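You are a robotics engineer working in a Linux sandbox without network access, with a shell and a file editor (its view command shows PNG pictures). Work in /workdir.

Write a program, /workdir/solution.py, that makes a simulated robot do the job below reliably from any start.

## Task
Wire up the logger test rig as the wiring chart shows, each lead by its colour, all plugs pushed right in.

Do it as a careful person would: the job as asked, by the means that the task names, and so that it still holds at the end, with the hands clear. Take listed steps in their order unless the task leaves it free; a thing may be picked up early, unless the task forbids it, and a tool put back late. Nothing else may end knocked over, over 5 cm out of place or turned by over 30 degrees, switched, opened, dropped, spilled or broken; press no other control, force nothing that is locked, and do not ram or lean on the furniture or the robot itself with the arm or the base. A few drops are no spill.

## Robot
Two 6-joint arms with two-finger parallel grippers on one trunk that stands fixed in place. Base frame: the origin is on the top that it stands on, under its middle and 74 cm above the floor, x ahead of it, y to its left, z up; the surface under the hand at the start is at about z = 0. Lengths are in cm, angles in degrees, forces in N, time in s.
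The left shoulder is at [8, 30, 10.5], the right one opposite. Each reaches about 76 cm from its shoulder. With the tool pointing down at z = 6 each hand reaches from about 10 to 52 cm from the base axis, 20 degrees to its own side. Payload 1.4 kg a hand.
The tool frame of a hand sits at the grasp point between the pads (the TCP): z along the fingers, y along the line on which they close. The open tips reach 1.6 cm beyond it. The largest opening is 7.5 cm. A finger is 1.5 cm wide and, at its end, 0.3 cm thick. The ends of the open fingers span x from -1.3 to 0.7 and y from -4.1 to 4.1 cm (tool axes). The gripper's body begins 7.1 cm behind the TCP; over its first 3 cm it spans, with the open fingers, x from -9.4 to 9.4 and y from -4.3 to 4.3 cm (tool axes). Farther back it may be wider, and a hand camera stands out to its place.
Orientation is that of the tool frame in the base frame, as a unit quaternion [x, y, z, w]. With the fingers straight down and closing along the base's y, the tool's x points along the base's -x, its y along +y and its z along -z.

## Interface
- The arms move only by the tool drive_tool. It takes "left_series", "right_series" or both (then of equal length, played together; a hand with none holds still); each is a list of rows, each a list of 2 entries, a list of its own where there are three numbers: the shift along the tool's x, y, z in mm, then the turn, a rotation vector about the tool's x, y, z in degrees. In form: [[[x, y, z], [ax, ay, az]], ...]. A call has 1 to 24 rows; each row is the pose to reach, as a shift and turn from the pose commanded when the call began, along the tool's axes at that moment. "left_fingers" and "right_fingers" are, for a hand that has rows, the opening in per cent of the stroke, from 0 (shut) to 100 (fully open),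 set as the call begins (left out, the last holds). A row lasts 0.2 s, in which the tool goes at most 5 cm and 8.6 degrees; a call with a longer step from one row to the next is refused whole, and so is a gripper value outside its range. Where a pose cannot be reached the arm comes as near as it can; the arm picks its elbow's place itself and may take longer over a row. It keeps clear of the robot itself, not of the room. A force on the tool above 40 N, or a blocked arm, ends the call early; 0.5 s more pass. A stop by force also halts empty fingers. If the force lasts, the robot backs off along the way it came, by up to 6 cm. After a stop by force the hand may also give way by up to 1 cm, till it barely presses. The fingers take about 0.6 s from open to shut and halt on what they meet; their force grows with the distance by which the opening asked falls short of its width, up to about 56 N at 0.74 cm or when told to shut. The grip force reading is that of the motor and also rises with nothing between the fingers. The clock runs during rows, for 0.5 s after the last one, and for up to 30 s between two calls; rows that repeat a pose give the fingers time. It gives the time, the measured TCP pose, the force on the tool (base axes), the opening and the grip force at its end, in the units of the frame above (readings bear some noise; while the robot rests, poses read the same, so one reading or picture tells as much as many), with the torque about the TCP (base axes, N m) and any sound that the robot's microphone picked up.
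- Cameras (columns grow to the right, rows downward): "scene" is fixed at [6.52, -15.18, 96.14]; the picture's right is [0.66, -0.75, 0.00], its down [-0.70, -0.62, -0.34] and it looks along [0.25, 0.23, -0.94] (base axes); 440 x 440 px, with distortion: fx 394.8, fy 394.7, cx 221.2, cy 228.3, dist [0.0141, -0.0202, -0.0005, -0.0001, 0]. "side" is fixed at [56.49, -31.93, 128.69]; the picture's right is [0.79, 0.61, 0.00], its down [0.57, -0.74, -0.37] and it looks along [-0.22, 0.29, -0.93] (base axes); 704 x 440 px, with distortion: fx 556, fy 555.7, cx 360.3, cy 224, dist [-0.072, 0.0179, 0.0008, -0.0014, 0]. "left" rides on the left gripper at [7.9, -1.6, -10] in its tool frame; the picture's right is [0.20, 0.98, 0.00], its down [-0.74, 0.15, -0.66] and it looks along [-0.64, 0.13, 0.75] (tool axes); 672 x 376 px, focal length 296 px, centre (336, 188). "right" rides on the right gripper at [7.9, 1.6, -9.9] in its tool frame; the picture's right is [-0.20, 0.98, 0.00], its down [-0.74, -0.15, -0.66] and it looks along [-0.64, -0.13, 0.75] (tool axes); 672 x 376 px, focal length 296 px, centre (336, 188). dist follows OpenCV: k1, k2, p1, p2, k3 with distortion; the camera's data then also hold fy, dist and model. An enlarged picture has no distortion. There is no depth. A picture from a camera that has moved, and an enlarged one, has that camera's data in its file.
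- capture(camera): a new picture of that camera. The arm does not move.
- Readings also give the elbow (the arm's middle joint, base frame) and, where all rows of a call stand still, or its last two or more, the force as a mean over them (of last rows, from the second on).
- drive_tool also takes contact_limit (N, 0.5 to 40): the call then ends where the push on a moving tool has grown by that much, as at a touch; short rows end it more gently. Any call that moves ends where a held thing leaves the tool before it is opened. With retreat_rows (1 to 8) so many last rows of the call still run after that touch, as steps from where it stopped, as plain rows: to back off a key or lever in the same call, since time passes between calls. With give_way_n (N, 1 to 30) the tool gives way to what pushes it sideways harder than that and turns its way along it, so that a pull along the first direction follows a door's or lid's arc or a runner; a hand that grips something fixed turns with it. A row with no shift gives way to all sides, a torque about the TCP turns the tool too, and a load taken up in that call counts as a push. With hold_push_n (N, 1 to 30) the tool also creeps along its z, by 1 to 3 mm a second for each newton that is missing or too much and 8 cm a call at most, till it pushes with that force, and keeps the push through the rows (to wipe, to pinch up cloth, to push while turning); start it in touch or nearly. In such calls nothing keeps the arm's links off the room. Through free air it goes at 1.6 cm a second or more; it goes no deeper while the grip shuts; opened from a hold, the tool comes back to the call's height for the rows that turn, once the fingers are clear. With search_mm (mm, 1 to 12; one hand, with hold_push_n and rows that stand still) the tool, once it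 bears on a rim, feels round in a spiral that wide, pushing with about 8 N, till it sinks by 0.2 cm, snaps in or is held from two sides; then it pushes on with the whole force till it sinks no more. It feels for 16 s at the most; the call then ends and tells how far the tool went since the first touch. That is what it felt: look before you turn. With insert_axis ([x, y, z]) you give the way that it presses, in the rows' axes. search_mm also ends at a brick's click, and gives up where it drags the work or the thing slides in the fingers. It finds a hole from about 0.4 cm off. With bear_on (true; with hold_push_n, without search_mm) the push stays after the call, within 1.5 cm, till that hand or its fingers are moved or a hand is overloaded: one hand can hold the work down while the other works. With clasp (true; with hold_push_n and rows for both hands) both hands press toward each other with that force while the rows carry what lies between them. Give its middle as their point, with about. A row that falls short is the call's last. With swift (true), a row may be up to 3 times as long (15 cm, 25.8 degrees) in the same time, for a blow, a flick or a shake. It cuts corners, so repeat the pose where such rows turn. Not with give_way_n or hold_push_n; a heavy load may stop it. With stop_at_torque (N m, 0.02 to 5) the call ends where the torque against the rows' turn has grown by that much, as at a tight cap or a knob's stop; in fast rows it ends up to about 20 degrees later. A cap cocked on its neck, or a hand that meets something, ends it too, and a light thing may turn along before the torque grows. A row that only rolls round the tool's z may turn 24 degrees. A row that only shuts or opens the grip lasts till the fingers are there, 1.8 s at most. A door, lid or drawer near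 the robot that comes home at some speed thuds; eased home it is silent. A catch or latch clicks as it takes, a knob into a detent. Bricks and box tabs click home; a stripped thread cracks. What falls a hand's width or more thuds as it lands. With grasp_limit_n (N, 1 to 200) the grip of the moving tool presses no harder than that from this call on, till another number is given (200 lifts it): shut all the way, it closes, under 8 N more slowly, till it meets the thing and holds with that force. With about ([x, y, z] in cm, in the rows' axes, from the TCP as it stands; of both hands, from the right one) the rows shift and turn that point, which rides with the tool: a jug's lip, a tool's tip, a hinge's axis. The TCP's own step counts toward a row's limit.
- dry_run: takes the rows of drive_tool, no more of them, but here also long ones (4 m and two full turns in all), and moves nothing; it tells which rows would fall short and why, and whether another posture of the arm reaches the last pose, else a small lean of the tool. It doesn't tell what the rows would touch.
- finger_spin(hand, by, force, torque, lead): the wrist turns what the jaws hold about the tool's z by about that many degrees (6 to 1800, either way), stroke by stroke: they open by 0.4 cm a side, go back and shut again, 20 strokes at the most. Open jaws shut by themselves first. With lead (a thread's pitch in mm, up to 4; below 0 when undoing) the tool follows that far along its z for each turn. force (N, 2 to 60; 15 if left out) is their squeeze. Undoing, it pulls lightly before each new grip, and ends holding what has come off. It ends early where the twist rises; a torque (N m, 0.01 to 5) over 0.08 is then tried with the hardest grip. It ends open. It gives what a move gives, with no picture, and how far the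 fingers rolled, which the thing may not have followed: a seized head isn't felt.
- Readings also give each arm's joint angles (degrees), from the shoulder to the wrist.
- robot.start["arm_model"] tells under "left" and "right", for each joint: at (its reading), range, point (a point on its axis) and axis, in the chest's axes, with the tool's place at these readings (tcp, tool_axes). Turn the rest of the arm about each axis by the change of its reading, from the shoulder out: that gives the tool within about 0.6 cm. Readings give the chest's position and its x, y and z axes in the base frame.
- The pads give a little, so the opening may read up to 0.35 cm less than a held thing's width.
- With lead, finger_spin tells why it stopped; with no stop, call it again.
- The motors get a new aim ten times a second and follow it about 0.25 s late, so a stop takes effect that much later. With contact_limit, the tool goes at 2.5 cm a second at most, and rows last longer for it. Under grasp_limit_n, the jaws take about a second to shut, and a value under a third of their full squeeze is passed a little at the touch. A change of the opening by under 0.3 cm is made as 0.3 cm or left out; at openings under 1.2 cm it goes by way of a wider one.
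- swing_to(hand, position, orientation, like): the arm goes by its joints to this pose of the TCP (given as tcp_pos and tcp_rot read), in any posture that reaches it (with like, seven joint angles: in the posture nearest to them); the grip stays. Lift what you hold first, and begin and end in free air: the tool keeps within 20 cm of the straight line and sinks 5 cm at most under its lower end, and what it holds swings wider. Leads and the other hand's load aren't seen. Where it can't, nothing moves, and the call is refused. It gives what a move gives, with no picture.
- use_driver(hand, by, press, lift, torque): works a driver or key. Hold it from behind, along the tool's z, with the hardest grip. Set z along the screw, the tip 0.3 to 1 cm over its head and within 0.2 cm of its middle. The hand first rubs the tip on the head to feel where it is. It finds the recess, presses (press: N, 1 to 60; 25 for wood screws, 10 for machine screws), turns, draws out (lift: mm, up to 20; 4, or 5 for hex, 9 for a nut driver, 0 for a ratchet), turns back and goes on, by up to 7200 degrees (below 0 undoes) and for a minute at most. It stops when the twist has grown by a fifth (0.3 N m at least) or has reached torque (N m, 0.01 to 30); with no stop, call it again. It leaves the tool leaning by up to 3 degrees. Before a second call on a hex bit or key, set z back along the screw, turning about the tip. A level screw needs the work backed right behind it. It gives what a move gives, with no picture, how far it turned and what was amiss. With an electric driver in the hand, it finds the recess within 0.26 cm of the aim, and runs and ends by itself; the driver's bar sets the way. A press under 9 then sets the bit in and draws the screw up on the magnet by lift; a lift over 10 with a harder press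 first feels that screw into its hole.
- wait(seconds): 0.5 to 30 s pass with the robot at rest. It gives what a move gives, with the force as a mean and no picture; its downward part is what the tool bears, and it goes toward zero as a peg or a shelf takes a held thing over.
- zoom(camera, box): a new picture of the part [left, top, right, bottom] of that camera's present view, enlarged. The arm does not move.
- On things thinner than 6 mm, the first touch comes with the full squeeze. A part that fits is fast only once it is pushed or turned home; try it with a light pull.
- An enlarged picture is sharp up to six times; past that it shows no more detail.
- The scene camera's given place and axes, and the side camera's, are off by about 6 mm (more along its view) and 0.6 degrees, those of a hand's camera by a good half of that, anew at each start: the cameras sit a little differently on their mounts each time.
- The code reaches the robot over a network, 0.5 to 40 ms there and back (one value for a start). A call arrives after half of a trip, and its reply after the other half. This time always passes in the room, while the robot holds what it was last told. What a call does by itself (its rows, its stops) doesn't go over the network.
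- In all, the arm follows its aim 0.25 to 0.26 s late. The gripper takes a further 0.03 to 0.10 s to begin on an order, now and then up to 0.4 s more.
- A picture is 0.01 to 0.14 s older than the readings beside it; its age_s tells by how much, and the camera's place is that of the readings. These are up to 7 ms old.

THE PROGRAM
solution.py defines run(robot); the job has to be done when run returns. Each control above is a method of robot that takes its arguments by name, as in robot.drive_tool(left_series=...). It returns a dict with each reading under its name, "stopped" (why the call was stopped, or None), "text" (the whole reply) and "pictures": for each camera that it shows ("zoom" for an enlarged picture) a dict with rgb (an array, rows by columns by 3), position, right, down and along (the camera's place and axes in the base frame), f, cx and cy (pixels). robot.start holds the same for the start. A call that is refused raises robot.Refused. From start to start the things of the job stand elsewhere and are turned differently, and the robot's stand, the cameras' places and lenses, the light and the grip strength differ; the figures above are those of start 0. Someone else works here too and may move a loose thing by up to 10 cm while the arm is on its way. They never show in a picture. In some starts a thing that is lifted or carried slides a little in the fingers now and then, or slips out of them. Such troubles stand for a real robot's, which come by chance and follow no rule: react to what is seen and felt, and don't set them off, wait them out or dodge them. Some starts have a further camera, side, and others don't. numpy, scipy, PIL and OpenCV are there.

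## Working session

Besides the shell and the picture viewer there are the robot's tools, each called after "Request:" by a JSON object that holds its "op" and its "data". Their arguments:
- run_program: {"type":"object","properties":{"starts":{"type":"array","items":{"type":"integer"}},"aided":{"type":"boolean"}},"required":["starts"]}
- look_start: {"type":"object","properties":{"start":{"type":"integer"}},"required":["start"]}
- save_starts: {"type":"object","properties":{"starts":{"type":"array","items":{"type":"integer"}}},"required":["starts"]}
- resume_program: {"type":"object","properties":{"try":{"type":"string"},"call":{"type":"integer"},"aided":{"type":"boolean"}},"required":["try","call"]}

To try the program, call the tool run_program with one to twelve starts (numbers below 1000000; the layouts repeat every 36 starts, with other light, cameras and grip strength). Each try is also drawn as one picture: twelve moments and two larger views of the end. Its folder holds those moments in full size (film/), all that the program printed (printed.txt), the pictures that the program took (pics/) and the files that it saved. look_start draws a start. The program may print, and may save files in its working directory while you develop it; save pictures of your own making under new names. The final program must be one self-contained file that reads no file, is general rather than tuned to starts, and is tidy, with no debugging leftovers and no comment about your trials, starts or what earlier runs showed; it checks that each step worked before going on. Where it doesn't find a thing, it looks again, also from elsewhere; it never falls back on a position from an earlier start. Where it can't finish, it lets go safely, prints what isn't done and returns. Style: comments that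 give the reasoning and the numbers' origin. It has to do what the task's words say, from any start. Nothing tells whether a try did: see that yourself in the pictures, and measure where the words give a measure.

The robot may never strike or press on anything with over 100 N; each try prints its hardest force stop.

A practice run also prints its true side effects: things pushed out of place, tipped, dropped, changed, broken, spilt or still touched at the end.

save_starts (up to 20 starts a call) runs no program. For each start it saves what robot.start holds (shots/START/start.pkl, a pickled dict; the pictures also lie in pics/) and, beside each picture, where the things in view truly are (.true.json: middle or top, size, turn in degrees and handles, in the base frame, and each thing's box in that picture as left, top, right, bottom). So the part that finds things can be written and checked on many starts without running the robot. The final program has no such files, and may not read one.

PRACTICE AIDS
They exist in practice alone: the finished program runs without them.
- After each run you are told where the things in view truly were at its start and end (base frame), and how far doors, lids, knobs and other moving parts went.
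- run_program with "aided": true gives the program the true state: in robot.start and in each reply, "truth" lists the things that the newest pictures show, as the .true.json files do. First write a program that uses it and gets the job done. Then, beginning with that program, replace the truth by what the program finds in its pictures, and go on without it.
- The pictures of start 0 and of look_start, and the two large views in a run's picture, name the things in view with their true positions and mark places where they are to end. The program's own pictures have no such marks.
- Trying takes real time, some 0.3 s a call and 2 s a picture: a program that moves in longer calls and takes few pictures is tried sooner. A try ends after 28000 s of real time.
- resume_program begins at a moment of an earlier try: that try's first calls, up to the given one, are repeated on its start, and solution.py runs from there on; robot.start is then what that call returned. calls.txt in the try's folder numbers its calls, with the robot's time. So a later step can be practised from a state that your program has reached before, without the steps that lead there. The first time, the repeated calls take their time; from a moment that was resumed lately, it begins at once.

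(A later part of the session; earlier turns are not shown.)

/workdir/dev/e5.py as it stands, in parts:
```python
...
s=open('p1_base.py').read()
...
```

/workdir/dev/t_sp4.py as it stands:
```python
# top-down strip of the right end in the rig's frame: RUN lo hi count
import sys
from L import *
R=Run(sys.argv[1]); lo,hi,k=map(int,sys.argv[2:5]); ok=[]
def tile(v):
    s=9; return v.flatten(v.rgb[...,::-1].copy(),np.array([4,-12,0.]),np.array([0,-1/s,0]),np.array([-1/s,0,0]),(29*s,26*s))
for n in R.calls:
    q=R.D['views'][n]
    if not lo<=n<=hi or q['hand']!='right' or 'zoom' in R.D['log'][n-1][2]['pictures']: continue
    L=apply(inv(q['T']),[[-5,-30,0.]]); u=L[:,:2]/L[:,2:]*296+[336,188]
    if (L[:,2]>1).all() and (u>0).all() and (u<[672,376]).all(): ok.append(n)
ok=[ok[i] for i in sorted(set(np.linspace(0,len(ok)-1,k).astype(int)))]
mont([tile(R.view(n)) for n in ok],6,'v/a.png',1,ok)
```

Request:
{"op": "run_program", "data": {"starts": [321,213,249,285,252,253,258,260,261,263,273,286], "aided": true}}

```text
start 321: the program ran to its end; ended at 942 s after 878 calls; force stops 0; side effects: none; picture: runs/054_start321/film.png
truly, at the start (base frame, cm): red patch lead middle [19.8, 18.1, 0.5]; red patch plug middle [29.8, 20.1, 0.6], turned 105.0 degrees; red patch plug middle [29.7, 16.6, 0.6], turned 77.0 degrees; black patch lead middle [20.9, 0.6, 0.3]; black patch plug middle [31.4, 1.2, 0.6], turned -98.0 degrees; black patch plug middle [30.9, -2.8, 0.6], turned -98.0 degrees; blue patch lead middle [21.8, 25.3, 0.3]; blue patch plug middle [32.1, 27.6, 0.6], turned -89.0 degrees; blue patch plug middle [32.2, 23.6, 0.6], turned -89.0 degrees; yellow patch lead middle [24.2, 8.0, 0.3]; yellow patch plug middle [34.3, 10.4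, 0.6], turned -90.0 degrees; yellow patch plug middle [34.7, 6.4, 0.6], turned -88.0 degrees; green patch lead middle [19.4, -26.3, 0.3]; green patch plug middle [29.9, -26.3, 0.6], turned -101.0 degrees; green patch plug middle [29.2, -30.3, 0.6], turned -101.0 degrees; orange patch lead middle [21.0, -9.4, 0.3]
truly, at the end (base frame, cm): red patch lead middle [30.6, 13.9, 3.4]; red patch plug middle [38.1, 23.6, 4.6], turned 92.0 degrees; red patch plug middle [38.7, 5.2, 4.6], turned 91.0 degrees; black patch lead middle [30.1, 8.8, 2.9]; black patch plug middle [38.2, 20.2, 4.6], turned -87.0 degrees; black patch plug middle [38.9, 1.8, 4.6], turned -88.0 degrees; blue patch lead middle [30.0, 6.5, 3.5]; blue patch plug middle [39.0, -1.6, 4.6], turned -88.0 degrees; blue patch plug middle [38.4, 14.4, 4.6], turned -88.0 degrees; yellow patch lead middle [30.0, 3.7, 2.5]; yellow patch plug middle [38.5, 11.0, 4.6], turned -88.0 degrees; yellow patch plug middle [39.1, -5.0, 4.6], turned -89.0 degrees; green patch lead middle [31.6, -16.6, 3.1]; green patch plug middle [39.9, -24.4, 4.6], turned -88.0 degrees; green patch plug middle [39.3, -8.4, 4.6], turned -88.0 degrees; orange patch lead middle [29.7, -16.7, 2.6]
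All 14 plugs are right in.

start 213: the program ran to its end; ended at 969 s after 878 calls; force stops 0; side effects: lg spacer was pushed out of place; picture: runs/054_start213/film.png
truly, at the start (base frame, cm): red patch lead middle [19.8, 18.1, 0.5]; red patch plug middle [29.8, 20.1, 0.6], turned 105.0 degrees; red patch plug middle [29.7, 16.6, 0.6], turned 77.0 degrees; black patch lead middle [20.9, 0.6, 0.3]; black patch plug middle [31.4, 1.2, 0.6], turned -98.0 degrees; black patch plug middle [30.9, -2.8, 0.6], turned -98.0 degrees; blue patch lead middle [21.8, 25.3, 0.3]; blue patch plug middle [32.1, 27.6, 0.6], turned -89.0 degrees; blue patch plug middle [32.2, 23.6, 0.6], turned -89.0 degrees; yellow patch lead middle [24.2, 8.0, 0.3]; yellow patch plug middle [34.3, 10.4, 0.6], turned -90.0 degrees; yellow patch plug middle [34.7, 6.4, 0.6], turned -88.0 degrees; green patch lead middle [19.4, -26.3, 0.3]; green patch plug middle [29.9, -26.3, 0.6], turned -101.0 degrees; green patch plug middle [29.2, -30.3, 0.6], turned -101.0 degrees; orange patch lead middle [21.0, -9.4, 0.3]
truly, at the end (base frame, cm): red patch lead middle [30.6, 13.9, 3.4]; red patch plug middle [38.1, 23.6, 4.6], turned 92.0 degrees; red patch plug middle [38.8, 5.2, 4.6], turned 92.0 degrees; black patch lead middle [30.2, 8.8, 2.7]; black patch plug middle [38.2, 20.2, 4.6], turned -88.0 degrees; black patch plug middle [38.9, 1.8, 4.6], turned -88.0 degrees; blue patch lead middle [30.6, 6.1, 3.3]; blue patch plug middle [39.0, -1.6, 4.6], turned -88.0 degrees; blue patch plug middle [38.4, 14.4, 4.6], turned -88.0 degrees; yellow patch lead middle [30.0, 4.0, 2.5]; yellow patch plug middle [38.5, 11.0, 4.6], turned -88.0 degrees; yellow patch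 plug middle [39.1, -5.0, 4.6], turned -88.0 degrees; green patch lead middle [31.7, -16.5, 3.2]; green patch plug middle [39.9, -24.4, 4.6], turned -88.0 degrees; green patch plug middle [39.3, -8.4, 4.6], turned -87.0 degrees; orange patch lead middle [29.7, -16.8, 2.6]
All 14 plugs are right in.

start 249: the program ran to its end; ended at 930 s after 864 calls; force stops 0; side effects: lg spacer was pushed out of place; picture: runs/054_start249/film.png
truly, at the start (base frame, cm): red patch lead middle [19.8, 18.1, 0.5]; red patch plug middle [29.8, 20.1, 0.6], turned 105.0 degrees; red patch plug middle [29.7, 16.6, 0.6], turned 77.0 degrees; black patch lead middle [20.9, 0.6, 0.3]; black patch plug middle [31.4, 1.2, 0.6], turned -98.0 degrees; black patch plug middle [30.9, -2.8, 0.6], turned -98.0 degrees; blue patch lead middle [21.8, 25.3, 0.3]; blue patch plug middle [32.1, 27.6, 0.6], turned -89.0 degrees; blue patch plug middle [32.2, 23.6, 0.6], turned -89.0 degrees; yellow patch lead middle [24.2, 8.0, 0.3]; yellow patch plug middle [34.3, 10.4, 0.6], turned -90.0 degrees; yellow patch plug middle [34.7, 6.4, 0.6], turned -88.0 degrees; green patch lead middle [19.4, -26.3, 0.3]; green patch plug middle [29.9, -26.3, 0.6], turned -101.0 degrees; green patch plug middle [29.2, -30.3, 0.6], turned -101.0 degrees; orange patch lead middle [21.0, -9.4, 0.3]
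truly, at the end (base frame, cm): red patch lead middle [30.6, 13.9, 3.4]; red patch plug middle [38.1, 23.6, 4.6], turned 92.0 degrees; red patch plug middle [38.7, 5.2, 4.6], turned 92.0 degrees; black patch lead middle [30.2, 8.8, 2.7]; black patch plug middle [38.2, 20.2, 4.6], turned -87.0 degrees; black patch plug middle [38.9, 1.8, 4.6], turned -88.0 degrees; blue patch lead middle [30.6, 6.1, 3.3]; blue patch plug middle [39.0, -1.6, 4.6], turned -88.0 degrees; blue patch plug middle [38.4, 14.4, 4.6], turned -87.0 degrees; yellow patch lead middle [30.0, 4.0, 2.5]; yellow patch plug middle [38.5, 11.0, 4.6], turned -88.0 degrees; yellow patch plug middle [39.1, -5.0, 4.6], turned -89.0 degrees; green patch lead middle [31.6, -16.6, 3.1]; green patch plug middle [39.8, -24.4, 4.6], turned -88.0 degrees; green patch plug middle [39.3, -8.4, 4.6], turned -88.0 degrees; orange patch lead middle [29.7, -16.8, 2.6]
All 14 plugs are right in.

start 285: the program ran to its end; ended at 955 s after 860 calls; force stops 0; side effects: none; picture: runs/054_start285/film.png
truly, at the start (base frame, cm): red patch lead middle [19.8, 18.1, 0.5]; red patch plug middle [29.8, 20.1, 0.6], turned 105.0 degrees; red patch plug middle [29.7, 16.6, 0.6], turned 77.0 degrees; black patch lead middle [20.9, 0.6, 0.3]; black patch plug middle [31.4, 1.2, 0.6], turned -98.0 degrees; black patch plug middle [30.9, -2.8, 0.6], turned -98.0 degrees; blue patch lead middle [21.8, 25.3, 0.3]; blue patch plug middle [32.1, 27.6, 0.6], turned -89.0 degrees; blue patch plug middle [32.2, 23.6, 0.6], turned -89.0 degrees; yellow patch lead middle [24.2, 8.0, 0.3]; yellow patch plug middle [34.3, 10.4, 0.6], turned -90.0 degrees; yellow patch plug middle [34.7, 6.4, 0.6],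 turned -88.0 degrees; green patch lead middle [19.4, -26.3, 0.3]; green patch plug middle [29.9, -26.3, 0.6], turned -101.0 degrees; green patch plug middle [29.2, -30.3, 0.6], turned -101.0 degrees; orange patch lead middle [21.0, -9.4, 0.3]
truly, at the end (base frame, cm): red patch lead middle [30.6, 13.9, 3.4]; red patch plug middle [38.1, 23.6, 4.6], turned 92.0 degrees; red patch plug middle [38.7, 5.2, 4.6], turned 92.0 degrees; black patch lead middle [30.2, 8.8, 2.7]; black patch plug middle [38.2, 20.2, 4.6], turned -87.0 degrees; black patch plug middle [38.9, 1.8, 4.6], turned -88.0 degrees; blue patch lead middle [30.6, 6.1, 3.3]; blue patch plug middle [39.0, -1.6, 4.6], turned -88.0 degrees; blue patch plug middle [38.4, 14.4, 4.6], turned -88.0 degrees; yellow patch lead middle [30.0, 4.0, 2.5]; yellow patch plug middle [38.5, 11.0, 4.6], turned -88.0 degrees; yellow patch plug middle [39.1, -5.0, 4.6], turned -89.0 degrees; green patch lead middle [31.7, -16.5, 3.1]; green patch plug middle [39.9, -24.4, 4.6], turned -88.0 degrees; green patch plug middle [39.3, -8.4, 4.6], turned -87.0 degrees; orange patch lead middle [29.7, -16.8, 2.5]
All 14 plugs are right in.

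start 252: the program ran to its end; ended at 905 s after 860 calls; force stops 0; side effects: none; picture: runs/054_start252/film.png
truly, at the start (base frame, cm): red patch lead middle [26.1, 23.4, 0.3]; red patch plug middle [36.5, 24.6, 0.6], turned -95.0 degrees; red patch plug middle [36.2, 20.6, 0.6], turned -95.0 degrees; black patch lead middle [29.1, 7.3, 0.3]; black patch plug middle [39.5, 8.0, 0.6], turned -98.0 degrees; black patch plug middle [39.3, 4.0, 0.6], turned -99.0 degrees; blue patch lead middle [29.3, 32.4, 0.3]; blue patch plug middle [39.7, 34.4, 0.6], turned -90.0 degrees; blue patch plug middle [39.7, 30.4, 0.6], turned -90.0 degrees; yellow patch lead middle [26.5, 15.0, 0.3]; yellow patch plug middle [37.2, 16.4, 0.6], turned -87.0 degrees; yellow patch plug middle [36.3, 12.9, 0.6], turned -92.0 degrees; green patch lead middle [26.7, -19.4, 0.3]; green patch plug middle [37.2, -20.2, 0.6], turned -105.0 degrees; green patch plug middle [36.1, -24.1, 0.6], turned -105.0 degrees; orange patch lead middle [25.7, -3.8, 0.3]
truly, at the end (base frame, cm): red patch lead middle [35.2, 21.3, 2.5]; red patch plug middle [44.3, 30.5, 4.6], turned -91.0 degrees; red patch plug middle [43.8, 12.1, 4.6], turned -91.0 degrees; black patch lead middle [35.1, 18.0, 2.4]; black patch plug middle [44.2, 27.1, 4.6], turned -91.0 degrees; black patch plug middle [43.8, 8.7, 4.6], turned -92.0 degrees; blue patch lead middle [35.7, 13.5, 3.3]; blue patch plug middle [43.7, 5.3, 4.6], turned -91.0 degrees; blue patch plug middle [44.1, 21.3, 4.6], turned -91.0 degrees; yellow patch lead middle [34.6, 10.2, 2.4]; yellow patch plug middle [44.0, 17.9, 4.6], turned -91.0 degrees; yellow patch plug middle [43.6, 1.9, 4.6], turned -92.0 degrees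; green patch lead middle [35.3, -9.5, 2.9]; green patch plug middle [43.2, -17.5, 4.6], turned -92.0 degrees; green patch plug middle [43.5, -1.5, 4.6], turned -91.0 degrees; orange patch lead middle [33.7, -8.1, 2.3]
All 14 plugs are right in.

start 253: the program ran to its end; ended at 951 s after 876 calls; force stops 0; side effects: none; picture: runs/054_start253/film.png
truly, at the start (base frame, cm): red patch lead middle [19.5, 20.0, 0.3]; red patch plug middle [29.9, 19.1, 0.6], turned -106.0 degrees; red patch plug middle [28.8, 15.3, 0.6], turned -106.0 degrees; black patch lead middle [22.6, 1.3, 0.4]; black patch plug middle [33.1, 2.1, 0.6], turned -92.0 degrees; black patch plug middle [32.7, -1.8, 0.6], turned -98.0 degrees; blue patch lead middle [23.7, 30.2, 0.3]; blue patch plug middle [34.2, 29.3, 0.6], turned -106.0 degrees; blue patch plug middle [33.1, 25.5, 0.6], turned -106.0 degrees; yellow patch lead middle [19.3, 6.0, 0.4]; yellow patch plug middle [28.8, 10.5, 0.6], turned -74.0 degrees; yellow patch plug middle [29.7, 6.6, 0.6], turned -79.0 degrees; green patch lead middle [22.3, -33.7, 0.3]; green patch plug middle [30.1, -27.0, 0.6], turned -54.0 degrees; green patch plug middle [32.4, -30.2, 0.6], turned -54.0 degrees; orange patch lead middle [19.9, -9.8, 0.3]
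truly, at the end (base frame, cm): red patch lead middle [31.1, 17.2, 2.7]; red patch plug middle [40.1, 26.4, 4.6], turned -90.0 degrees; red patch plug middle [40.0, 8.0, 4.6], turned -90.0 degrees; black patch lead middle [31.9, 11.8, 4.9]; black patch plug middle [40.0, 4.6, 4.6], turned -90.0 degrees; black patch plug middle [40.1, 23.0, 4.6], turned -90.0 degrees; blue patch lead middle [32.3, 9.3, 2.7]; blue patch plug middle [40.0, 1.2, 4.6], turned -90.0 degrees; blue patch plug middle [40.1, 17.2, 4.6], turned -90.0 degrees; yellow patch lead middle [31.7, 7.2, 3.8]; yellow patch plug middle [40.0, 13.8, 4.6], turned -90.0 degrees; yellow patch plug middle [40.0, -2.2, 4.6], turned -90.0 degrees; green patch lead middle [31.4, -14.1, 3.7]; green patch plug middle [40.0, -21.6, 4.6], turned -90.0 degrees; green patch plug middle [40.0, -5.6, 4.6], turned -89.0 degrees; orange patch lead middle [30.3, -12.6, 2.5]
All 14 plugs are right in.

start 258: the program ran to its end; ended at 986 s after 922 calls; force stops 0; side effects: none; picture: runs/054_start258/film.png
truly, at the start (base frame, cm): red patch lead middle [26.2, 15.9, 0.3]; red patch plug middle [37.6, 18.4, 0.6], turned -83.0 degrees; red patch plug middle [35.1, 14.4, 0.6], turned -77.0 degrees; black patch lead middle [27.9, -2.7, 0.3]; black patch plug middle [37.3, 1.9, 0.6], turned -75.0 degrees; black patch plug middle [38.4, -2.0, 0.6], turned -75.0 degrees; blue patch lead middle [26.7, 29.4, 0.3]; blue patch plug middle [37.0, 31.4, 0.6], turned -90.0 degrees; blue patch plug middle [37.0, 27.4, 0.6], turned -90.0 degrees; yellow patch lead middle [27.6, 11.2, 0.4]; yellow patch plug middle [37.1, 10.5, 0.6], turned -111.0 degrees; yellow patch plug middle [38.0, 6.9,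 0.6], turned -105.0 degrees; green patch lead middle [42.1, -30.7, 0.3]; green patch plug middle [52.5, -29.1, 0.6], turned -92.0 degrees; green patch plug middle [52.4, -33.1, 0.6], turned -92.0 degrees; orange patch lead middle [28.1, -9.6, 0.3]
truly, at the end (base frame, cm): red patch lead middle [34.6, 17.0, 2.4]; red patch plug middle [43.1, 27.2, 4.6], turned -88.0 degrees; red patch plug middle [43.6, 8.9, 4.6], turned -89.0 degrees; black patch lead middle [34.6, 15.3, 2.6]; black patch plug middle [43.2, 23.8, 4.6], turned -89.0 degrees; black patch plug middle [43.6, 5.5, 4.6], turned -89.0 degrees; blue patch lead middle [35.3, 9.9, 3.4]; blue patch plug middle [43.7, 2.1, 4.6], turned -89.0 degrees; blue patch plug middle [43.3, 18.0, 4.6], turned -88.0 degrees; yellow patch lead middle [34.4, 6.6, 2.3]; yellow patch plug middle [43.4, 14.6, 4.6], turned -88.0 degrees; yellow patch plug middle [43.8, -1.3, 4.6], turned -89.0 degrees; green patch lead middle [35.3, -13.5, 3.6]; green patch plug middle [44.3, -20.7, 4.6], turned -89.0 degrees; green patch plug middle [43.9, -4.7, 4.6], turned -89.0 degrees; orange patch lead middle [34.2, -12.2, 2.6]
All 14 plugs are right in.

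start 260: the program ran to its end; ended at 906 s after 866 calls; force stops 0; side effects: none; picture: runs/054_start260/film.png
truly, at the start (base frame, cm): red patch lead middle [22.7, 29.7, 0.3]; red patch plug middle [33.1, 28.6, 0.6], turned -107.0 degrees; red patch plug middle [31.9, 24.8, 0.6], turned -107.0 degrees; black patch lead middle [19.0, 10.1, 0.3]; black patch plug middle [29.3, 12.3, 0.6], turned -89.0 degrees; black patch plug middle [29.3, 8.3, 0.6], turned -89.0 degrees; blue patch lead middle [25.9, 42.8, 0.3]; blue patch plug middle [36.0, 39.8, 0.6], turned -118.0 degrees; blue patch plug middle [34.1, 36.2, 0.6], turned -118.0 degrees; yellow patch lead middle [24.3, 17.6, 0.3]; yellow patch plug middle [34.6, 19.6, 0.6], turned -90.0 degrees; yellow patch plug middle [34.6, 15.6, 0.6], turned -90.0 degrees; green patch lead middle [26.7, -24.4, 0.3]; green patch plug middle [35.9, -19.5, 0.6], turned -72.0 degrees; green patch plug middle [37.2, -23.3, 0.6], turned -72.0 degrees; orange patch lead middle [25.2, 3.8, 0.3]
truly, at the end (base frame, cm): red patch lead middle [30.8, 26.8, 2.5]; red patch plug middle [39.4, 36.8, 4.6], turned -89.0 degrees; red patch plug middle [39.6, 18.4, 4.6], turned -90.0 degrees; black patch lead middle [30.6, 24.8, 2.5]; black patch plug middle [39.4, 33.4, 4.6], turned -90.0 degrees; black patch plug middle [39.6, 15.0, 4.6], turned -90.0 degrees; blue patch lead middle [31.4, 19.5, 3.3]; blue patch plug middle [39.6, 11.6, 4.6], turned -90.0 degrees; blue patch plug middle [39.5, 27.6, 4.6], turned -89.0 degrees; yellow patch lead middle [30.4, 16.0, 2.3]; yellow patch plug middle [39.5, 24.2, 4.6], turned -89.0 degrees; yellow patch plug middle [39.7, 8.2, 4.6], turned -90.0 degrees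; green patch lead middle [31.6, -3.3, 3.4]; green patch plug middle [39.9, -11.2, 4.6], turned -90.0 degrees; green patch plug middle [39.7, 4.8, 4.6], turned -89.0 degrees; orange patch lead middle [29.9, -3.0, 2.6]
All 14 plugs are right in.

start 261: the program ran to its end; ended at 908 s after 854 calls; force stops 0; side effects: none; picture: runs/054_start261/film.png
truly, at the start (base frame, cm): red patch lead middle [27.0, 12.2, 0.3]; red patch plug middle [37.1, 15.0, 0.6], turned -86.0 degrees; red patch plug middle [37.4, 11.0, 0.6], turned -86.0 degrees; black patch lead middle [28.3, -3.5, 0.3]; black patch plug middle [38.8, -3.6, 0.6], turned -102.0 degrees; black patch plug middle [38.0, -7.5, 0.6], turned -102.0 degrees; blue patch lead middle [30.2, 20.3, 0.3]; blue patch plug middle [38.5, 26.7, 0.6], turned -64.0 degrees; blue patch plug middle [40.3, 23.1, 0.6], turned -64.0 degrees; yellow patch lead middle [30.3, 3.6, 0.3]; yellow patch plug middle [40.7, 4.3, 0.6], turned -97.0 degrees; yellow patch plug middle [40.2, 0.3, 0.6], turned -97.0 degrees; green patch lead middle [29.9, -36.4, 0.3]; green patch plug middle [39.8, -32.8, 0.6], turned -81.0 degrees; green patch plug middle [40.4, -36.8, 0.6], turned -81.0 degrees; orange patch lead middle [30.3, -15.0, 0.3]
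truly, at the end (base frame, cm): red patch lead middle [35.9, 12.4, 2.5]; red patch plug middle [44.8, 22.2, 4.6], turned -91.0 degrees; red patch plug middle [44.5, 3.8, 4.6], turned -91.0 degrees; black patch lead middle [35.7, 10.3, 2.6]; black patch plug middle [44.7, 18.8, 4.6], turned -91.0 degrees; black patch plug middle [44.5, 0.4, 4.6], turned -91.0 degrees; blue patch lead middle [36.4, 5.1, 3.3]; blue patch plug middle [44.4, -3.0, 4.6], turned -91.0 degrees; blue patch plug middle [44.7, 13.0, 4.6], turned -90.0 degrees; yellow patch lead middle [35.3, 1.7, 2.3]; yellow patch plug middle [44.6, 9.6, 4.6], turned -91.0 degrees; yellow patch plug middle [44.4, -6.4, 4.6], turned -91.0 degrees; green patch lead middle [36.1, -17.6, 3.3]; green patch plug middle [44.1, -25.8, 4.6], turned -91.0 degrees; green patch plug middle [44.4, -9.8, 4.6], turned -91.0 degrees; orange patch lead middle [34.4, -17.9, 2.3]
All 14 plugs are right in.

start 263: the program ran to its end; ended at 891 s after 859 calls; force stops 0; side effects: none; picture: runs/054_start263/film.png
truly, at the start (base frame, cm): red patch lead middle [29.3, 13.9, 0.3]; red patch plug middle [39.1, 17.8, 0.6], turned -79.0 degrees; red patch plug middle [39.8, 13.8, 0.6], turned -79.0 degrees; black patch lead middle [24.1, 1.5, 0.3]; black patch plug middle [34.4, 0.7, 0.6], turned -100.0 degrees; black patch plug middle [33.7, -2.8, 0.6], turned -109.0 degrees; blue patch lead middle [25.4, 22.0, 0.3]; blue patch plug middle [35.1, 26.1, 0.6], turned -78.0 degrees; blue patch plug middle [35.9, 22.1, 0.6], turned -78.0 degrees; yellow patch lead middle [21.9, 8.6, 0.3]; yellow patch plug middle [33.3, 8.9, 0.6], turned -93.0 degrees; yellow patch plug middle [30.6, 6.0, 0.6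], turned -87.0 degrees; green patch lead middle [27.4, -32.3, 0.3]; green patch plug middle [36.6, -27.2, 0.6], turned -73.0 degrees; green patch plug middle [37.8, -31.1, 0.6], turned -73.0 degrees; orange patch lead middle [28.9, -8.6, 0.4]
truly, at the end (base frame, cm): red patch lead middle [36.2, 18.6, 2.8]; red patch plug middle [44.7, 29.6, 4.6], turned -90.0 degrees; red patch plug middle [44.5, 11.2, 4.6], turned -90.0 degrees; black patch lead middle [36.3, 16.9, 4.0]; black patch plug middle [44.5, 7.8, 4.6], turned -91.0 degrees; black patch plug middle [44.7, 26.2, 4.6], turned -90.0 degrees; blue patch lead middle [35.6, 13.8, 2.8]; blue patch plug middle [44.6, 20.4, 4.6], turned -90.0 degrees; blue patch plug middle [44.5, 4.4, 4.6], turned -91.0 degrees; yellow patch lead middle [35.8, 7.8, 2.6]; yellow patch plug middle [44.6, 17.0, 4.6], turned -90.0 degrees; yellow patch plug middle [44.4, 1.0, 4.6], turned -91.0 degrees; green patch lead middle [36.2, -10.3, 3.3]; green patch plug middle [44.2, -18.4, 4.6], turned -91.0 degrees; green patch plug middle [44.4, -2.4, 4.6], turned -90.0 degrees; orange patch lead middle [34.5, -10.4, 2.3]
All 14 plugs are right in.

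start 273: the program ran to its end; ended at 1029 s after 967 calls; force stops 0; side effects: none; picture: runs/054_start273/film.png
truly, at the start (base frame, cm): red patch lead middle [27.7, 27.5, 0.4]; red patch plug middle [38.0, 29.6, 0.6], turned -87.0 degrees; red patch plug middle [37.9, 25.6, 0.6], turned -90.0 degrees; black patch lead middle [28.9, 10.8, 0.3]; black patch plug middle [39.3, 12.5, 0.6], turned -92.0 degrees; black patch plug middle [39.2, 8.5, 0.6], turned -92.0 degrees; blue patch lead middle [24.5, 30.3, 0.3]; blue patch plug middle [31.6, 38.4, 0.6], turned -53.0 degrees; blue patch plug middle [32.9, 35.6, 0.6], turned -45.0 degrees; yellow patch lead middle [27.1, 21.5, 0.3]; yellow patch plug middle [37.6, 22.0, 0.6], turned -98.0 degrees; yellow patch plug middle [37.0, 18.1, 0.6], turned -98.0 degrees; green patch lead middle [29.5, -19.2, 0.3]; green patch plug middle [39.8, -17.6, 0.6], turned -87.0 degrees; green patch plug middle [39.8, -21.6, 0.6], turned -94.0 degrees; orange patch lead middle [27.3, 1.4, 0.3]
truly, at the end (base frame, cm): red patch lead middle [34.3, 24.7, 2.8]; red patch plug middle [43.0, 34.7, 4.6], turned -90.0 degrees; red patch plug middle [43.1, 16.3, 4.6], turned -90.0 degrees; black patch lead middle [35.2, 19.8, 2.7]; black patch plug middle [43.0, 31.3, 4.6], turned -89.0 degrees; black patch plug middle [43.1, 12.9, 4.6], turned -90.0 degrees; blue patch lead middle [35.4, 18.2, 3.4]; blue patch plug middle [43.0, 25.5, 4.6], turned -90.0 degrees; blue patch plug middle [43.1, 9.5, 4.6], turned -90.0 degrees; yellow patch lead middle [33.9, 14.5, 2.3]; yellow patch plug middle [43.0, 22.1, 4.6], turned -90.0 degrees; yellow patch plug middle [43.1, 6.1, 4.6], turned -90.0 degrees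; green patch lead middle [34.6, -5.9, 3.0]; green patch plug middle [43.1, -13.3, 4.6], turned -90.0 degrees; green patch plug middle [43.1, 2.7, 4.6], turned -90.0 degrees; orange patch lead middle [33.2, -4.9, 2.7]
All 14 plugs are right in.

start 286: the program ran to its end; ended at 959 s after 891 calls; force stops 0; side effects: none; picture: runs/054_start286/film.png
truly, at the start (base frame, cm): red patch lead middle [19.6, 19.0, 0.5]; red patch plug middle [30.3, 19.3, 0.6], turned -96.0 degrees; red patch plug middle [29.4, 16.2, 0.6], turned -94.0 degrees; black patch lead middle [20.3, 0.8, 0.3]; black patch plug middle [30.6, 2.9, 0.6], turned -90.0 degrees; black patch plug middle [30.7, -1.1, 0.6], turned -90.0 degrees; blue patch lead middle [19.0, 21.4, 0.3]; blue patch plug middle [26.4, 28.7, 0.6], turned -58.0 degrees; blue patch plug middle [28.8, 25.5, 0.6], turned -58.0 degrees; yellow patch lead middle [22.6, 11.1, 0.3]; yellow patch plug middle [33.0, 12.6, 0.6], turned -93.0 degrees; yellow patch plug middle [32.8, 8.6, 0.6], turned -93.0 degrees; green patch lead middle [19.3, -29.0, 0.3]; green patch plug middle [29.3, -25.8, 0.6], turned -83.0 degrees; green patch plug middle [29.8, -29.7, 0.6], turned -83.0 degrees; orange patch lead middle [21.4, -6.4, 0.3]
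truly, at the end (base frame, cm): red patch lead middle [31.4, 11.2, 2.5]; red patch plug middle [39.9, 21.8, 4.6], turned -89.0 degrees; red patch plug middle [40.0, 3.4, 4.6], turned -89.0 degrees; black patch lead middle [31.0, 9.0, 2.5]; black patch plug middle [39.9, 18.4, 4.6], turned -89.0 degrees; black patch plug middle [40.0, 0.1, 4.6], turned -90.0 degrees; blue patch lead middle [31.9, 4.6, 3.3]; blue patch plug middle [40.0, -3.3, 4.6], turned -90.0 degrees; blue patch plug middle [40.0, 12.6, 4.6], turned -89.0 degrees; yellow patch lead middle [32.6, 2.0, 2.9]; yellow patch plug middle [40.0, -6.7, 4.6], turned -90.0 degrees; yellow patch plug middle [40.0, 9.2, 4.6], turned -89.0 degrees; green patch lead middle [30.9, -19.3, 2.7]; green patch plug middle [40.1, -10.2, 4.6], turned -89.0 degrees; green patch plug middle [40.1, -26.2, 4.6], turned -89.0 degrees; orange patch lead middle [30.1, -18.3, 2.8]
Setback with blue: a pose was out of reach
All 14 plugs are right in.
```

```bash
cd /workdir/dev; for s in 213 249; do grep -E " (plan|study|aside|TROUBLE|lag)" ../runs/054_start$s/notes.txt | sed 's/  */ /g' | cut -c1-110 | grep -E -A3 "study green"; echo; done; python3 t_sp4.py 054_start213 130 400 18; cp v/a.png v/b.png;  python3 t_sp4.py 054_start249 130 400 18; python3 -c "
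import cv2,numpy as np
cv2.imwrite('v/a.png',np.vstack([cv2.imread('v/b.png'),cv2.imread('v/a.png')]))"
```

```text
46 study green [-11.23 -20.92 0.57] -13.59 0.02 0.93 1.00
46 plan RECEIVER RX right plugging [35. 1.8 0. 0. 2.6] 0 cost 0.00 0.00
102 study white [-13.72 -13.84 0.62] -13.48 0.02 0.88 1.00
102 plan RECEIVER PPS right plugging [42. 1.8 0. 16. 2.05] 0 cost 2.01 2.61
--
260 study green [ -4.83 -32.84 0.58] -36.72 0.02 0.87 1.00
260 plan LOGGER TX right cable [ 35. 4. 0. -12. 2.05] 0 cost 1.70 4.20
268 aside [-10.83 -28.34 0.6 ] -36.72 2.01
291 study green [-10.55 -28.61 0.59] -50.01 0.02 0.92 1.00
291 plan LOGGER TX right plugging [35. 1.8 0. 0. 2.6] 0 cost 0.00 0.00
351 study orange [-8.79 -2.47 0.57] 46.81 0.01 0.90 1.00
351 plan LOGGER RX right plugging [35. 1.8 0. -8. 2.6] 0 cost 0.10 0.28

46 study green [-11.24 -20.92 0.6 ] -13.54 0.01 0.93 1.00
46 plan RECEIVER RX right plugging [35. 1.8 0. 0. 2.6] 0 cost 0.00 0.00
99 study white [-13.74 -13.84 0.63] -13.31 0.02 0.82 0.97
99 plan RECEIVER PPS right plugging [42. 2.1 0. 16. 2.05] 0 cost 2.05 2.68
--
255 study green [ -4.88 -32.78 0.61] -36.92 0.01 0.90 1.00
255 plan LOGGER TX right cable [ 35. 4. 0. -12. 2.05] 0 cost 1.70 4.11
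263 aside [-10.88 -28.28 0.6 ] -36.92 2.58
285 study green [-10.51 -28.69 0.58] -49.67 0.02 0.90 1.00
285 plan LOGGER TX right plugging [35. 1.8 0. 0. 2.6] 0 cost 0.00 0.00
344 study orange [-8.69 -2.43 0.57] 47.10 0.01 0.90 1.00
344 plan LOGGER RX right plugging [35. 1.8 0. -8. 2.6] 0 cost 0.10 0.40
```

View /workdir/dev/v/a.png

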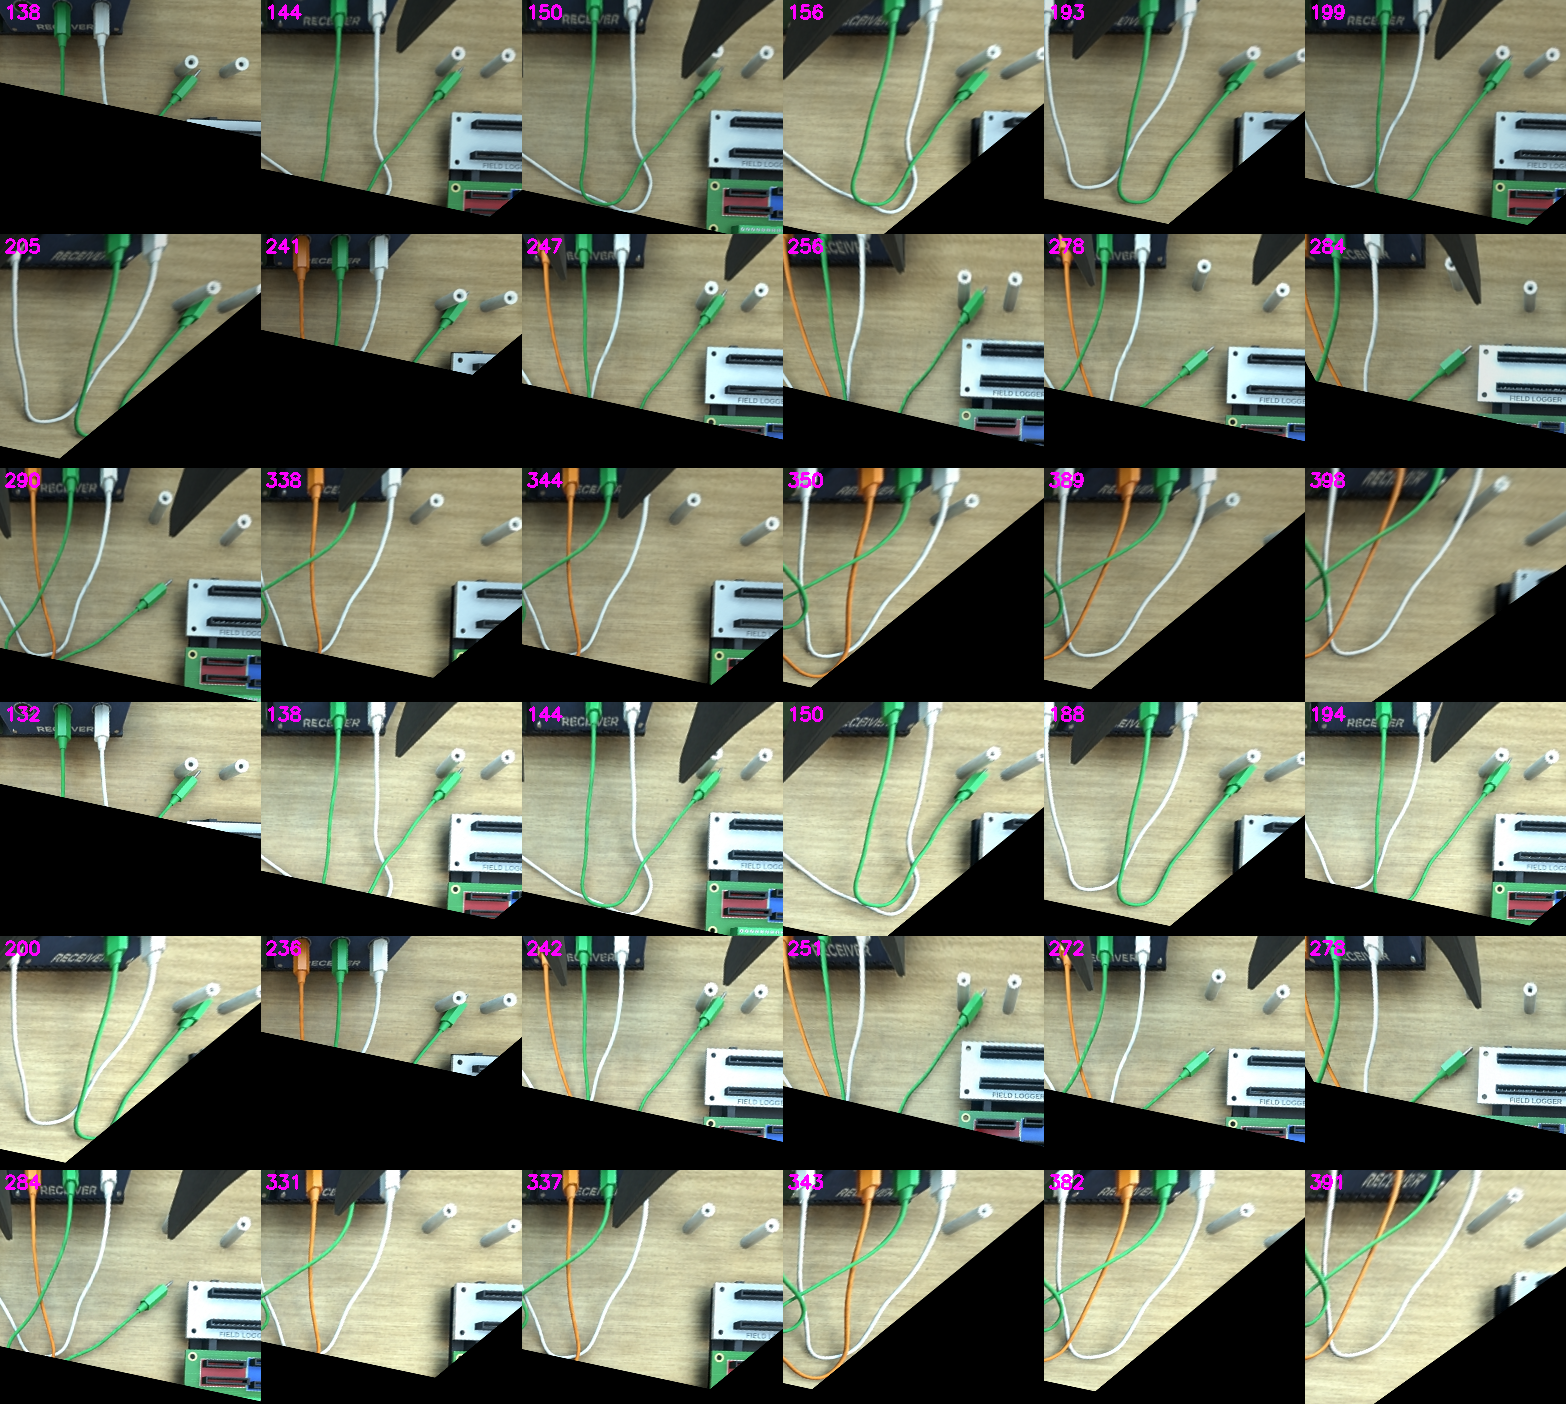

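```bash
cd /workdir/dev; cat t_ord.py; echo ------; cat t_ord2.py; grep places ../runs/054_start213/notes.txt
```

```text
from L import *
def note(*a,**k): pass
P0={'red': [[-8.0, 22.0], [-8.0, 18.0]], 'black': [[-4.0, 6.0], [-4.0, 2.0]], 'blue': [[-5.0, 28.0], [-5.0, 32.0]], 'yellow': [[-7.0, 14.0], [-8.0, 11.0]], 'green': [[-6.0, -22.0], [-7.0, -26.0]], 'orange': [[-8.0, -3.0], [-7.0, -7.0]], 'white': [[-5.0, -12.0], [-7.0, -16.0]]}
P17={'red': [[-10.0, 25.0], [-10.0, 22.0]], 'black': [[-9.0, 6.0], [-9.0, 9.0]], 'blue': [[7.0, 38.0], [7.0, 34.0]], 'yellow': [[-5.0, 17.0], [-5.0, 13.0]], 'green': [[-8.0, -20.0], [-6.0, -24.0]], 'orange': [[-5.0, -4.0], [-5.0, -0.0]], 'white': [[-5.0, -13.0], [-6.0, -9.0]]}
for P in (P0,P17):
    st=frozenset(Site(c,x,y,0) for c,v in P.items() for x,y in v),frozenset(); tot=0
    while st[0]:
        t=time.time(); site,so=next_move(*st)[0]
        c,_,_,st=[o for o in outcomes(*st) if o[1]==site and o[2]==so][0]; tot+=c
        print('%s%.0f>%.0f(%.1f,t%.0f)'%(site.colour[:3],site.y,SOCKETS[so],c,time.time()-t),end=' ')
    print(tot)
print(len(GRIPS))
------
import glob,sys,time,ast
src=''.join(open(f).read() for f in('p1_base.py','p2_arm.py','p3_rig.py','p4_see.py','p5_grip.py'))
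A="cost, left = sum(hindrance(site, leg) for leg in legs), sites - {site, *partners}"
assert A in src
src=src.replace(A,A+"; cost=cost*(1+cost/CV)").replace('[:12])','[:BW])')
exec(src)
Ps={}
for d in sorted(glob.glob('../runs/02[5-9]_start*')):
    for l in open(d+'/notes.txt'):
        if ' places ' in l: Ps[int(d.split('start')[1])%36]=ast.literal_eval(l.split('places')[1].strip())
for k in map(int,sys.argv[1:]):
  P=Ps[k]
  for CV,BW in ((1e9,12),(4,12),(4,40)):
    st=frozenset(Site(c,x,y,0) for c,v in P.items() for x,y in v),frozenset(); tot=0; hs=[]; t=time.time(); o=''
    while st[0]:
        site,so=next_move(*st)[0]; h=sum(hindrance(site,g) for g in st[1]); hs.append(h)
        c,_,_,st=[o for o in outcomes(*st) if o[1]==site and o[2]==so][0]; tot+=c
        if SOCKETS[so]>-1: o+='%s%.0f>%.0f(%.0f) '%(site.colour[:3],site.y,SOCKETS[so],h)
    print(k,CV,BW,'tot %.1f sum %.1f max %.1f t%.0f'%(tot,sum(hs),max(hs),time.time()-t),o)
31 places {'red': [[-8.0, 26.0], [-9.0, 22.0]], 'black': [[-7.0, 6.0], [-8.0, 3.0]], 'blue': [[-6.0, 29.0], [-6.0, 33.0]], 'yellow': [[-4.0, 15.0], [-4.0, 12.0]], 'green': [[-10.0, -21.0], [-11.0, -25.0]], 'orange': [[-8.0, -2.0], [-8.0, -6.0]], 'white': [[-12.0, -14.0], [-12.0, -10.0]]}
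```

```bash
cd /workdir/dev; cat > t_seq.py <<'E'
import glob,re,sys
last={}
for r in sys.argv[1:]:
    for d in sorted(glob.glob(f'../runs/{r}_start*')): last[int(d.split('start')[1])%36]=d
AB={'RECEIVER RX':'rRX','RECEIVER TX':'rTX','RECEIVER PPS':'rP','LOGGER TX':'lTX','LOGGER RX':'lRX','LOGGER PPS':'lP'}
for k in sorted(last):
    o=''
    for l in open(last[k]+'/notes.txt'):
        w=l.replace('[',' ').replace(']',' ').split()
        if w[1]=='study': st=w
        if w[1]=='plan' and st[2] in('green','white','orange'):
            o+='%s(%.0f,%.0f)%s%s%s '%(st[2][0],float(st[3]),float(st[4]),AB[w[2]+' '+w[3]],'' if w[5]=='plugging' else '*', '' if float(w[-2])<1 else '!')
        if w[1]=='TROUBLE': o+='T:'+w[2][:3]+' '
    print(k,o)
E
python3 t_seq.py 034 035 043 045 046 050 054
```

```text
0 g(-7,-22)rRX w(-8,-15)rP w(-6,-11)lP o(-8,-6)rTX o(-9,-4)lRX g(-7,-27)lTX 
1 w(-11,-16)rP w(-11,-12)lP o(-11,-9)rTX g(-11,-25)rRX o(-11,-5)lRX g(-7,-30)lTX 
2 g(-10,-18)lTX g(-9,-21)rRX w(-7,-12)rP w(-8,-8)lP o(-10,-3)rTX o(-10,1)lRX T:yel 
3 w(-8,-17)lP o(-8,-8)rTX! o(-8,-4)lRX g(-15,-19)lTX g(-13,-22)rRX w(-5,-15)rP! 
4 o(-9,-13)rTX o(-7,-8)lRX w(-11,-17)lP w(-10,-21)rP g(-13,-25)rRX g(-12,-29)lTX 
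5 g(-6,-22)rRX w(-14,-13)rP w(-15,-10)lP! o(-6,-7)rTX o(-6,-4)lRX g(-5,-26)lTX 
6 w(-10,-15)lP w(-8,-19)rP o(-7,-9)rTX o(-7,-6)lRX g(7,-28)rRX g(4,-31)lTX 
7 T:yel T:yel o(-6,-9)lRX o(-5,-13)rTX w(-5,-19)lP g(-15,-19)lTX! g(-12,-21)rRX w(-7,-20)rP! 
8 w(-13,-18)rP w(-12,-13)lP o(-6,-9)rTX o(-5,-5)lRX g(-5,-28)rRX g(-4,-31)lTX 
9 w(-14,-12)rP! o(-5,-9)rTX w(-15,-10)lP o(-5,-6)lRX g(-6,-27)rRX g(-5,-30)lTX 
10 g(-6,-18)lTX g(-7,-21)rRX w(-6,-13)rP o(-9,-2)rTX w(-4,-8)lP o(-10,-1)lRX T:red 
11 o(-6,-8)lRX w(-5,-16)rP o(-5,-12)rTX w(-4,-20)lP! g(-9,-28)rRX g(-7,-32)lTX 
12 g(-10,-20)rRX w(-5,-12)lP w(-5,-16)rP o(-5,-8)rTX o(-5,-4)lRX g(-8,-28)lTX 
13 w(-9,-10)lP g(-12,-20)lTX w(-9,-14)rP o(-12,-5)rTX g(-8,-26)rRX! o(-9,1)lRX 
14 o(-9,-13)rTX o(-8,-9)lRX w(-8,-17)lP w(-8,-21)rP g(-15,-24)rRX g(-14,-29)lTX 
15 w(-8,-14)lP w(-6,-17)rP o(-11,-8)rTX o(-10,-5)lRX g(-10,-25)rRX g(-10,-29)lTX 
16 g(-8,-22)rRX w(-6,-18)rP! w(-7,-14)lP o(-10,-9)rTX o(-10,-6)lRX g(-5,-27)lTX 
17 o(-7,-4)lRX g(-9,-21)lTX g(-7,-23)rRX w(-6,-13)rP w(-7,-9)lP o(-5,1)rTX T:bla T:bla 
18 w(-10,-14)lP w(-4,-19)rP o(-11,-9)rTX o(-11,-5)lRX g(-12,-25)rRX g(-13,-26)lTX 
19 o(-8,-6)lRX g(-6,-17)lTX g(-6,-21)rRX w(-6,-10)lP T:whi w(-7,-10)lP w(-6,-14)rP o(-7,1)rTX 
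20 w(-7,-15)lP w(-6,-19)rP o(-9,-8)rTX o(-9,-5)lRX T:red T:bla g(-13,-22)rRX g(-13,-28)lTX 
21 g(-5,-24)rRX w(-9,-16)rP w(-11,-13)lP o(-7,-7)rTX o(-6,-4)lRX g(1,-28)lTX 
22 w(-7,-19)rP w(-6,-15)lP T:bla o(-10,-11)rTX! o(-9,-7)lRX g(-11,-23)rRX g(-8,-28)lTX 
23 g(-5,-21)rRX w(-5,-12)rP w(-5,-8)lP o(-6,-4)lRX g(-3,-16)lTX o(-5,0)rTX T:bla 
24 g(-7,-19)lTX g(-6,-22)rRX w(-7,-12)lP w(-7,-16)rP o(-7,-9)rTX o(-7,-5)lRX*! o(-6,-0)lRX! 
25 w(-5,-12)lP w(-4,-7)rP o(-8,-4)rTX o(-8,-1)lRX g(-15,-15)lTX*! g(-19,-11)lTX g(-15,-19)rRX*! g(-15,-22)rRX 
26 w(-11,-10)rP w(-13,-7)lP o(-6,-4)lRX g(-8,-19)lTX g(-3,-23)rRX*! g(-3,-18)rRX o(-6,0)rTX 
27 o(-8,-3)lRX g(-10,-18)lTX g(-7,-21)rRX w(-8,-12)rP w(-3,-8)lP*! T:whi w(-3,-8)lP*! w(-4,-12)lP o(-6,0)rTX 
28 g(-6,-24)rRX w(-7,-19)rP! w(-7,-15)lP o(-7,-9)rTX o(-6,-5)lRX g(-5,-27)lTX T:red T:red T:red T:red T:red 
29 w(-11,-15)rP w(-10,-10)lP o(-7,-6)lRX o(-6,-1)rTX g(-7,-22)rRX! g(-6,-24)lTX*! g(-4,-27)lTX 
30 o(-9,-11)rTX o(-9,-6)lRX w(-8,-16)lP! w(-8,-20)rP g(-16,-23)rRX g(-15,-29)lTX T:bla T:bla 
31 g(-6,-22)rRX w(-9,-18)rP! w(-8,-14)lP o(-11,-10)rTX o(-10,-6)lRX g(-4,-26)lTX 
32 o(-6,-4)lRX w(-8,-10)lP g(-6,-21)lTX g(-5,-24)rRX w(-5,-16)rP o(-5,0)rTX 
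33 g(-11,-21)rRX w(-14,-14)rP! w(-11,-9)lP o(-9,-6)rTX g(-4,-33)lTX*! g(-10,-29)lTX o(-9,-2)lRX 
34 g(-12,-19)lTX g(-11,-22)rRX w(-9,-12)rP w(-5,-8)lP o(-10,-3)rTX o(-9,0)lRX T:blu 
35 w(-9,-8)lP o(-6,-3)lRX g(-6,-20)lTX g(-5,-23)rRX w(-5,-17)rP o(-7,1)rTX T:red 
```

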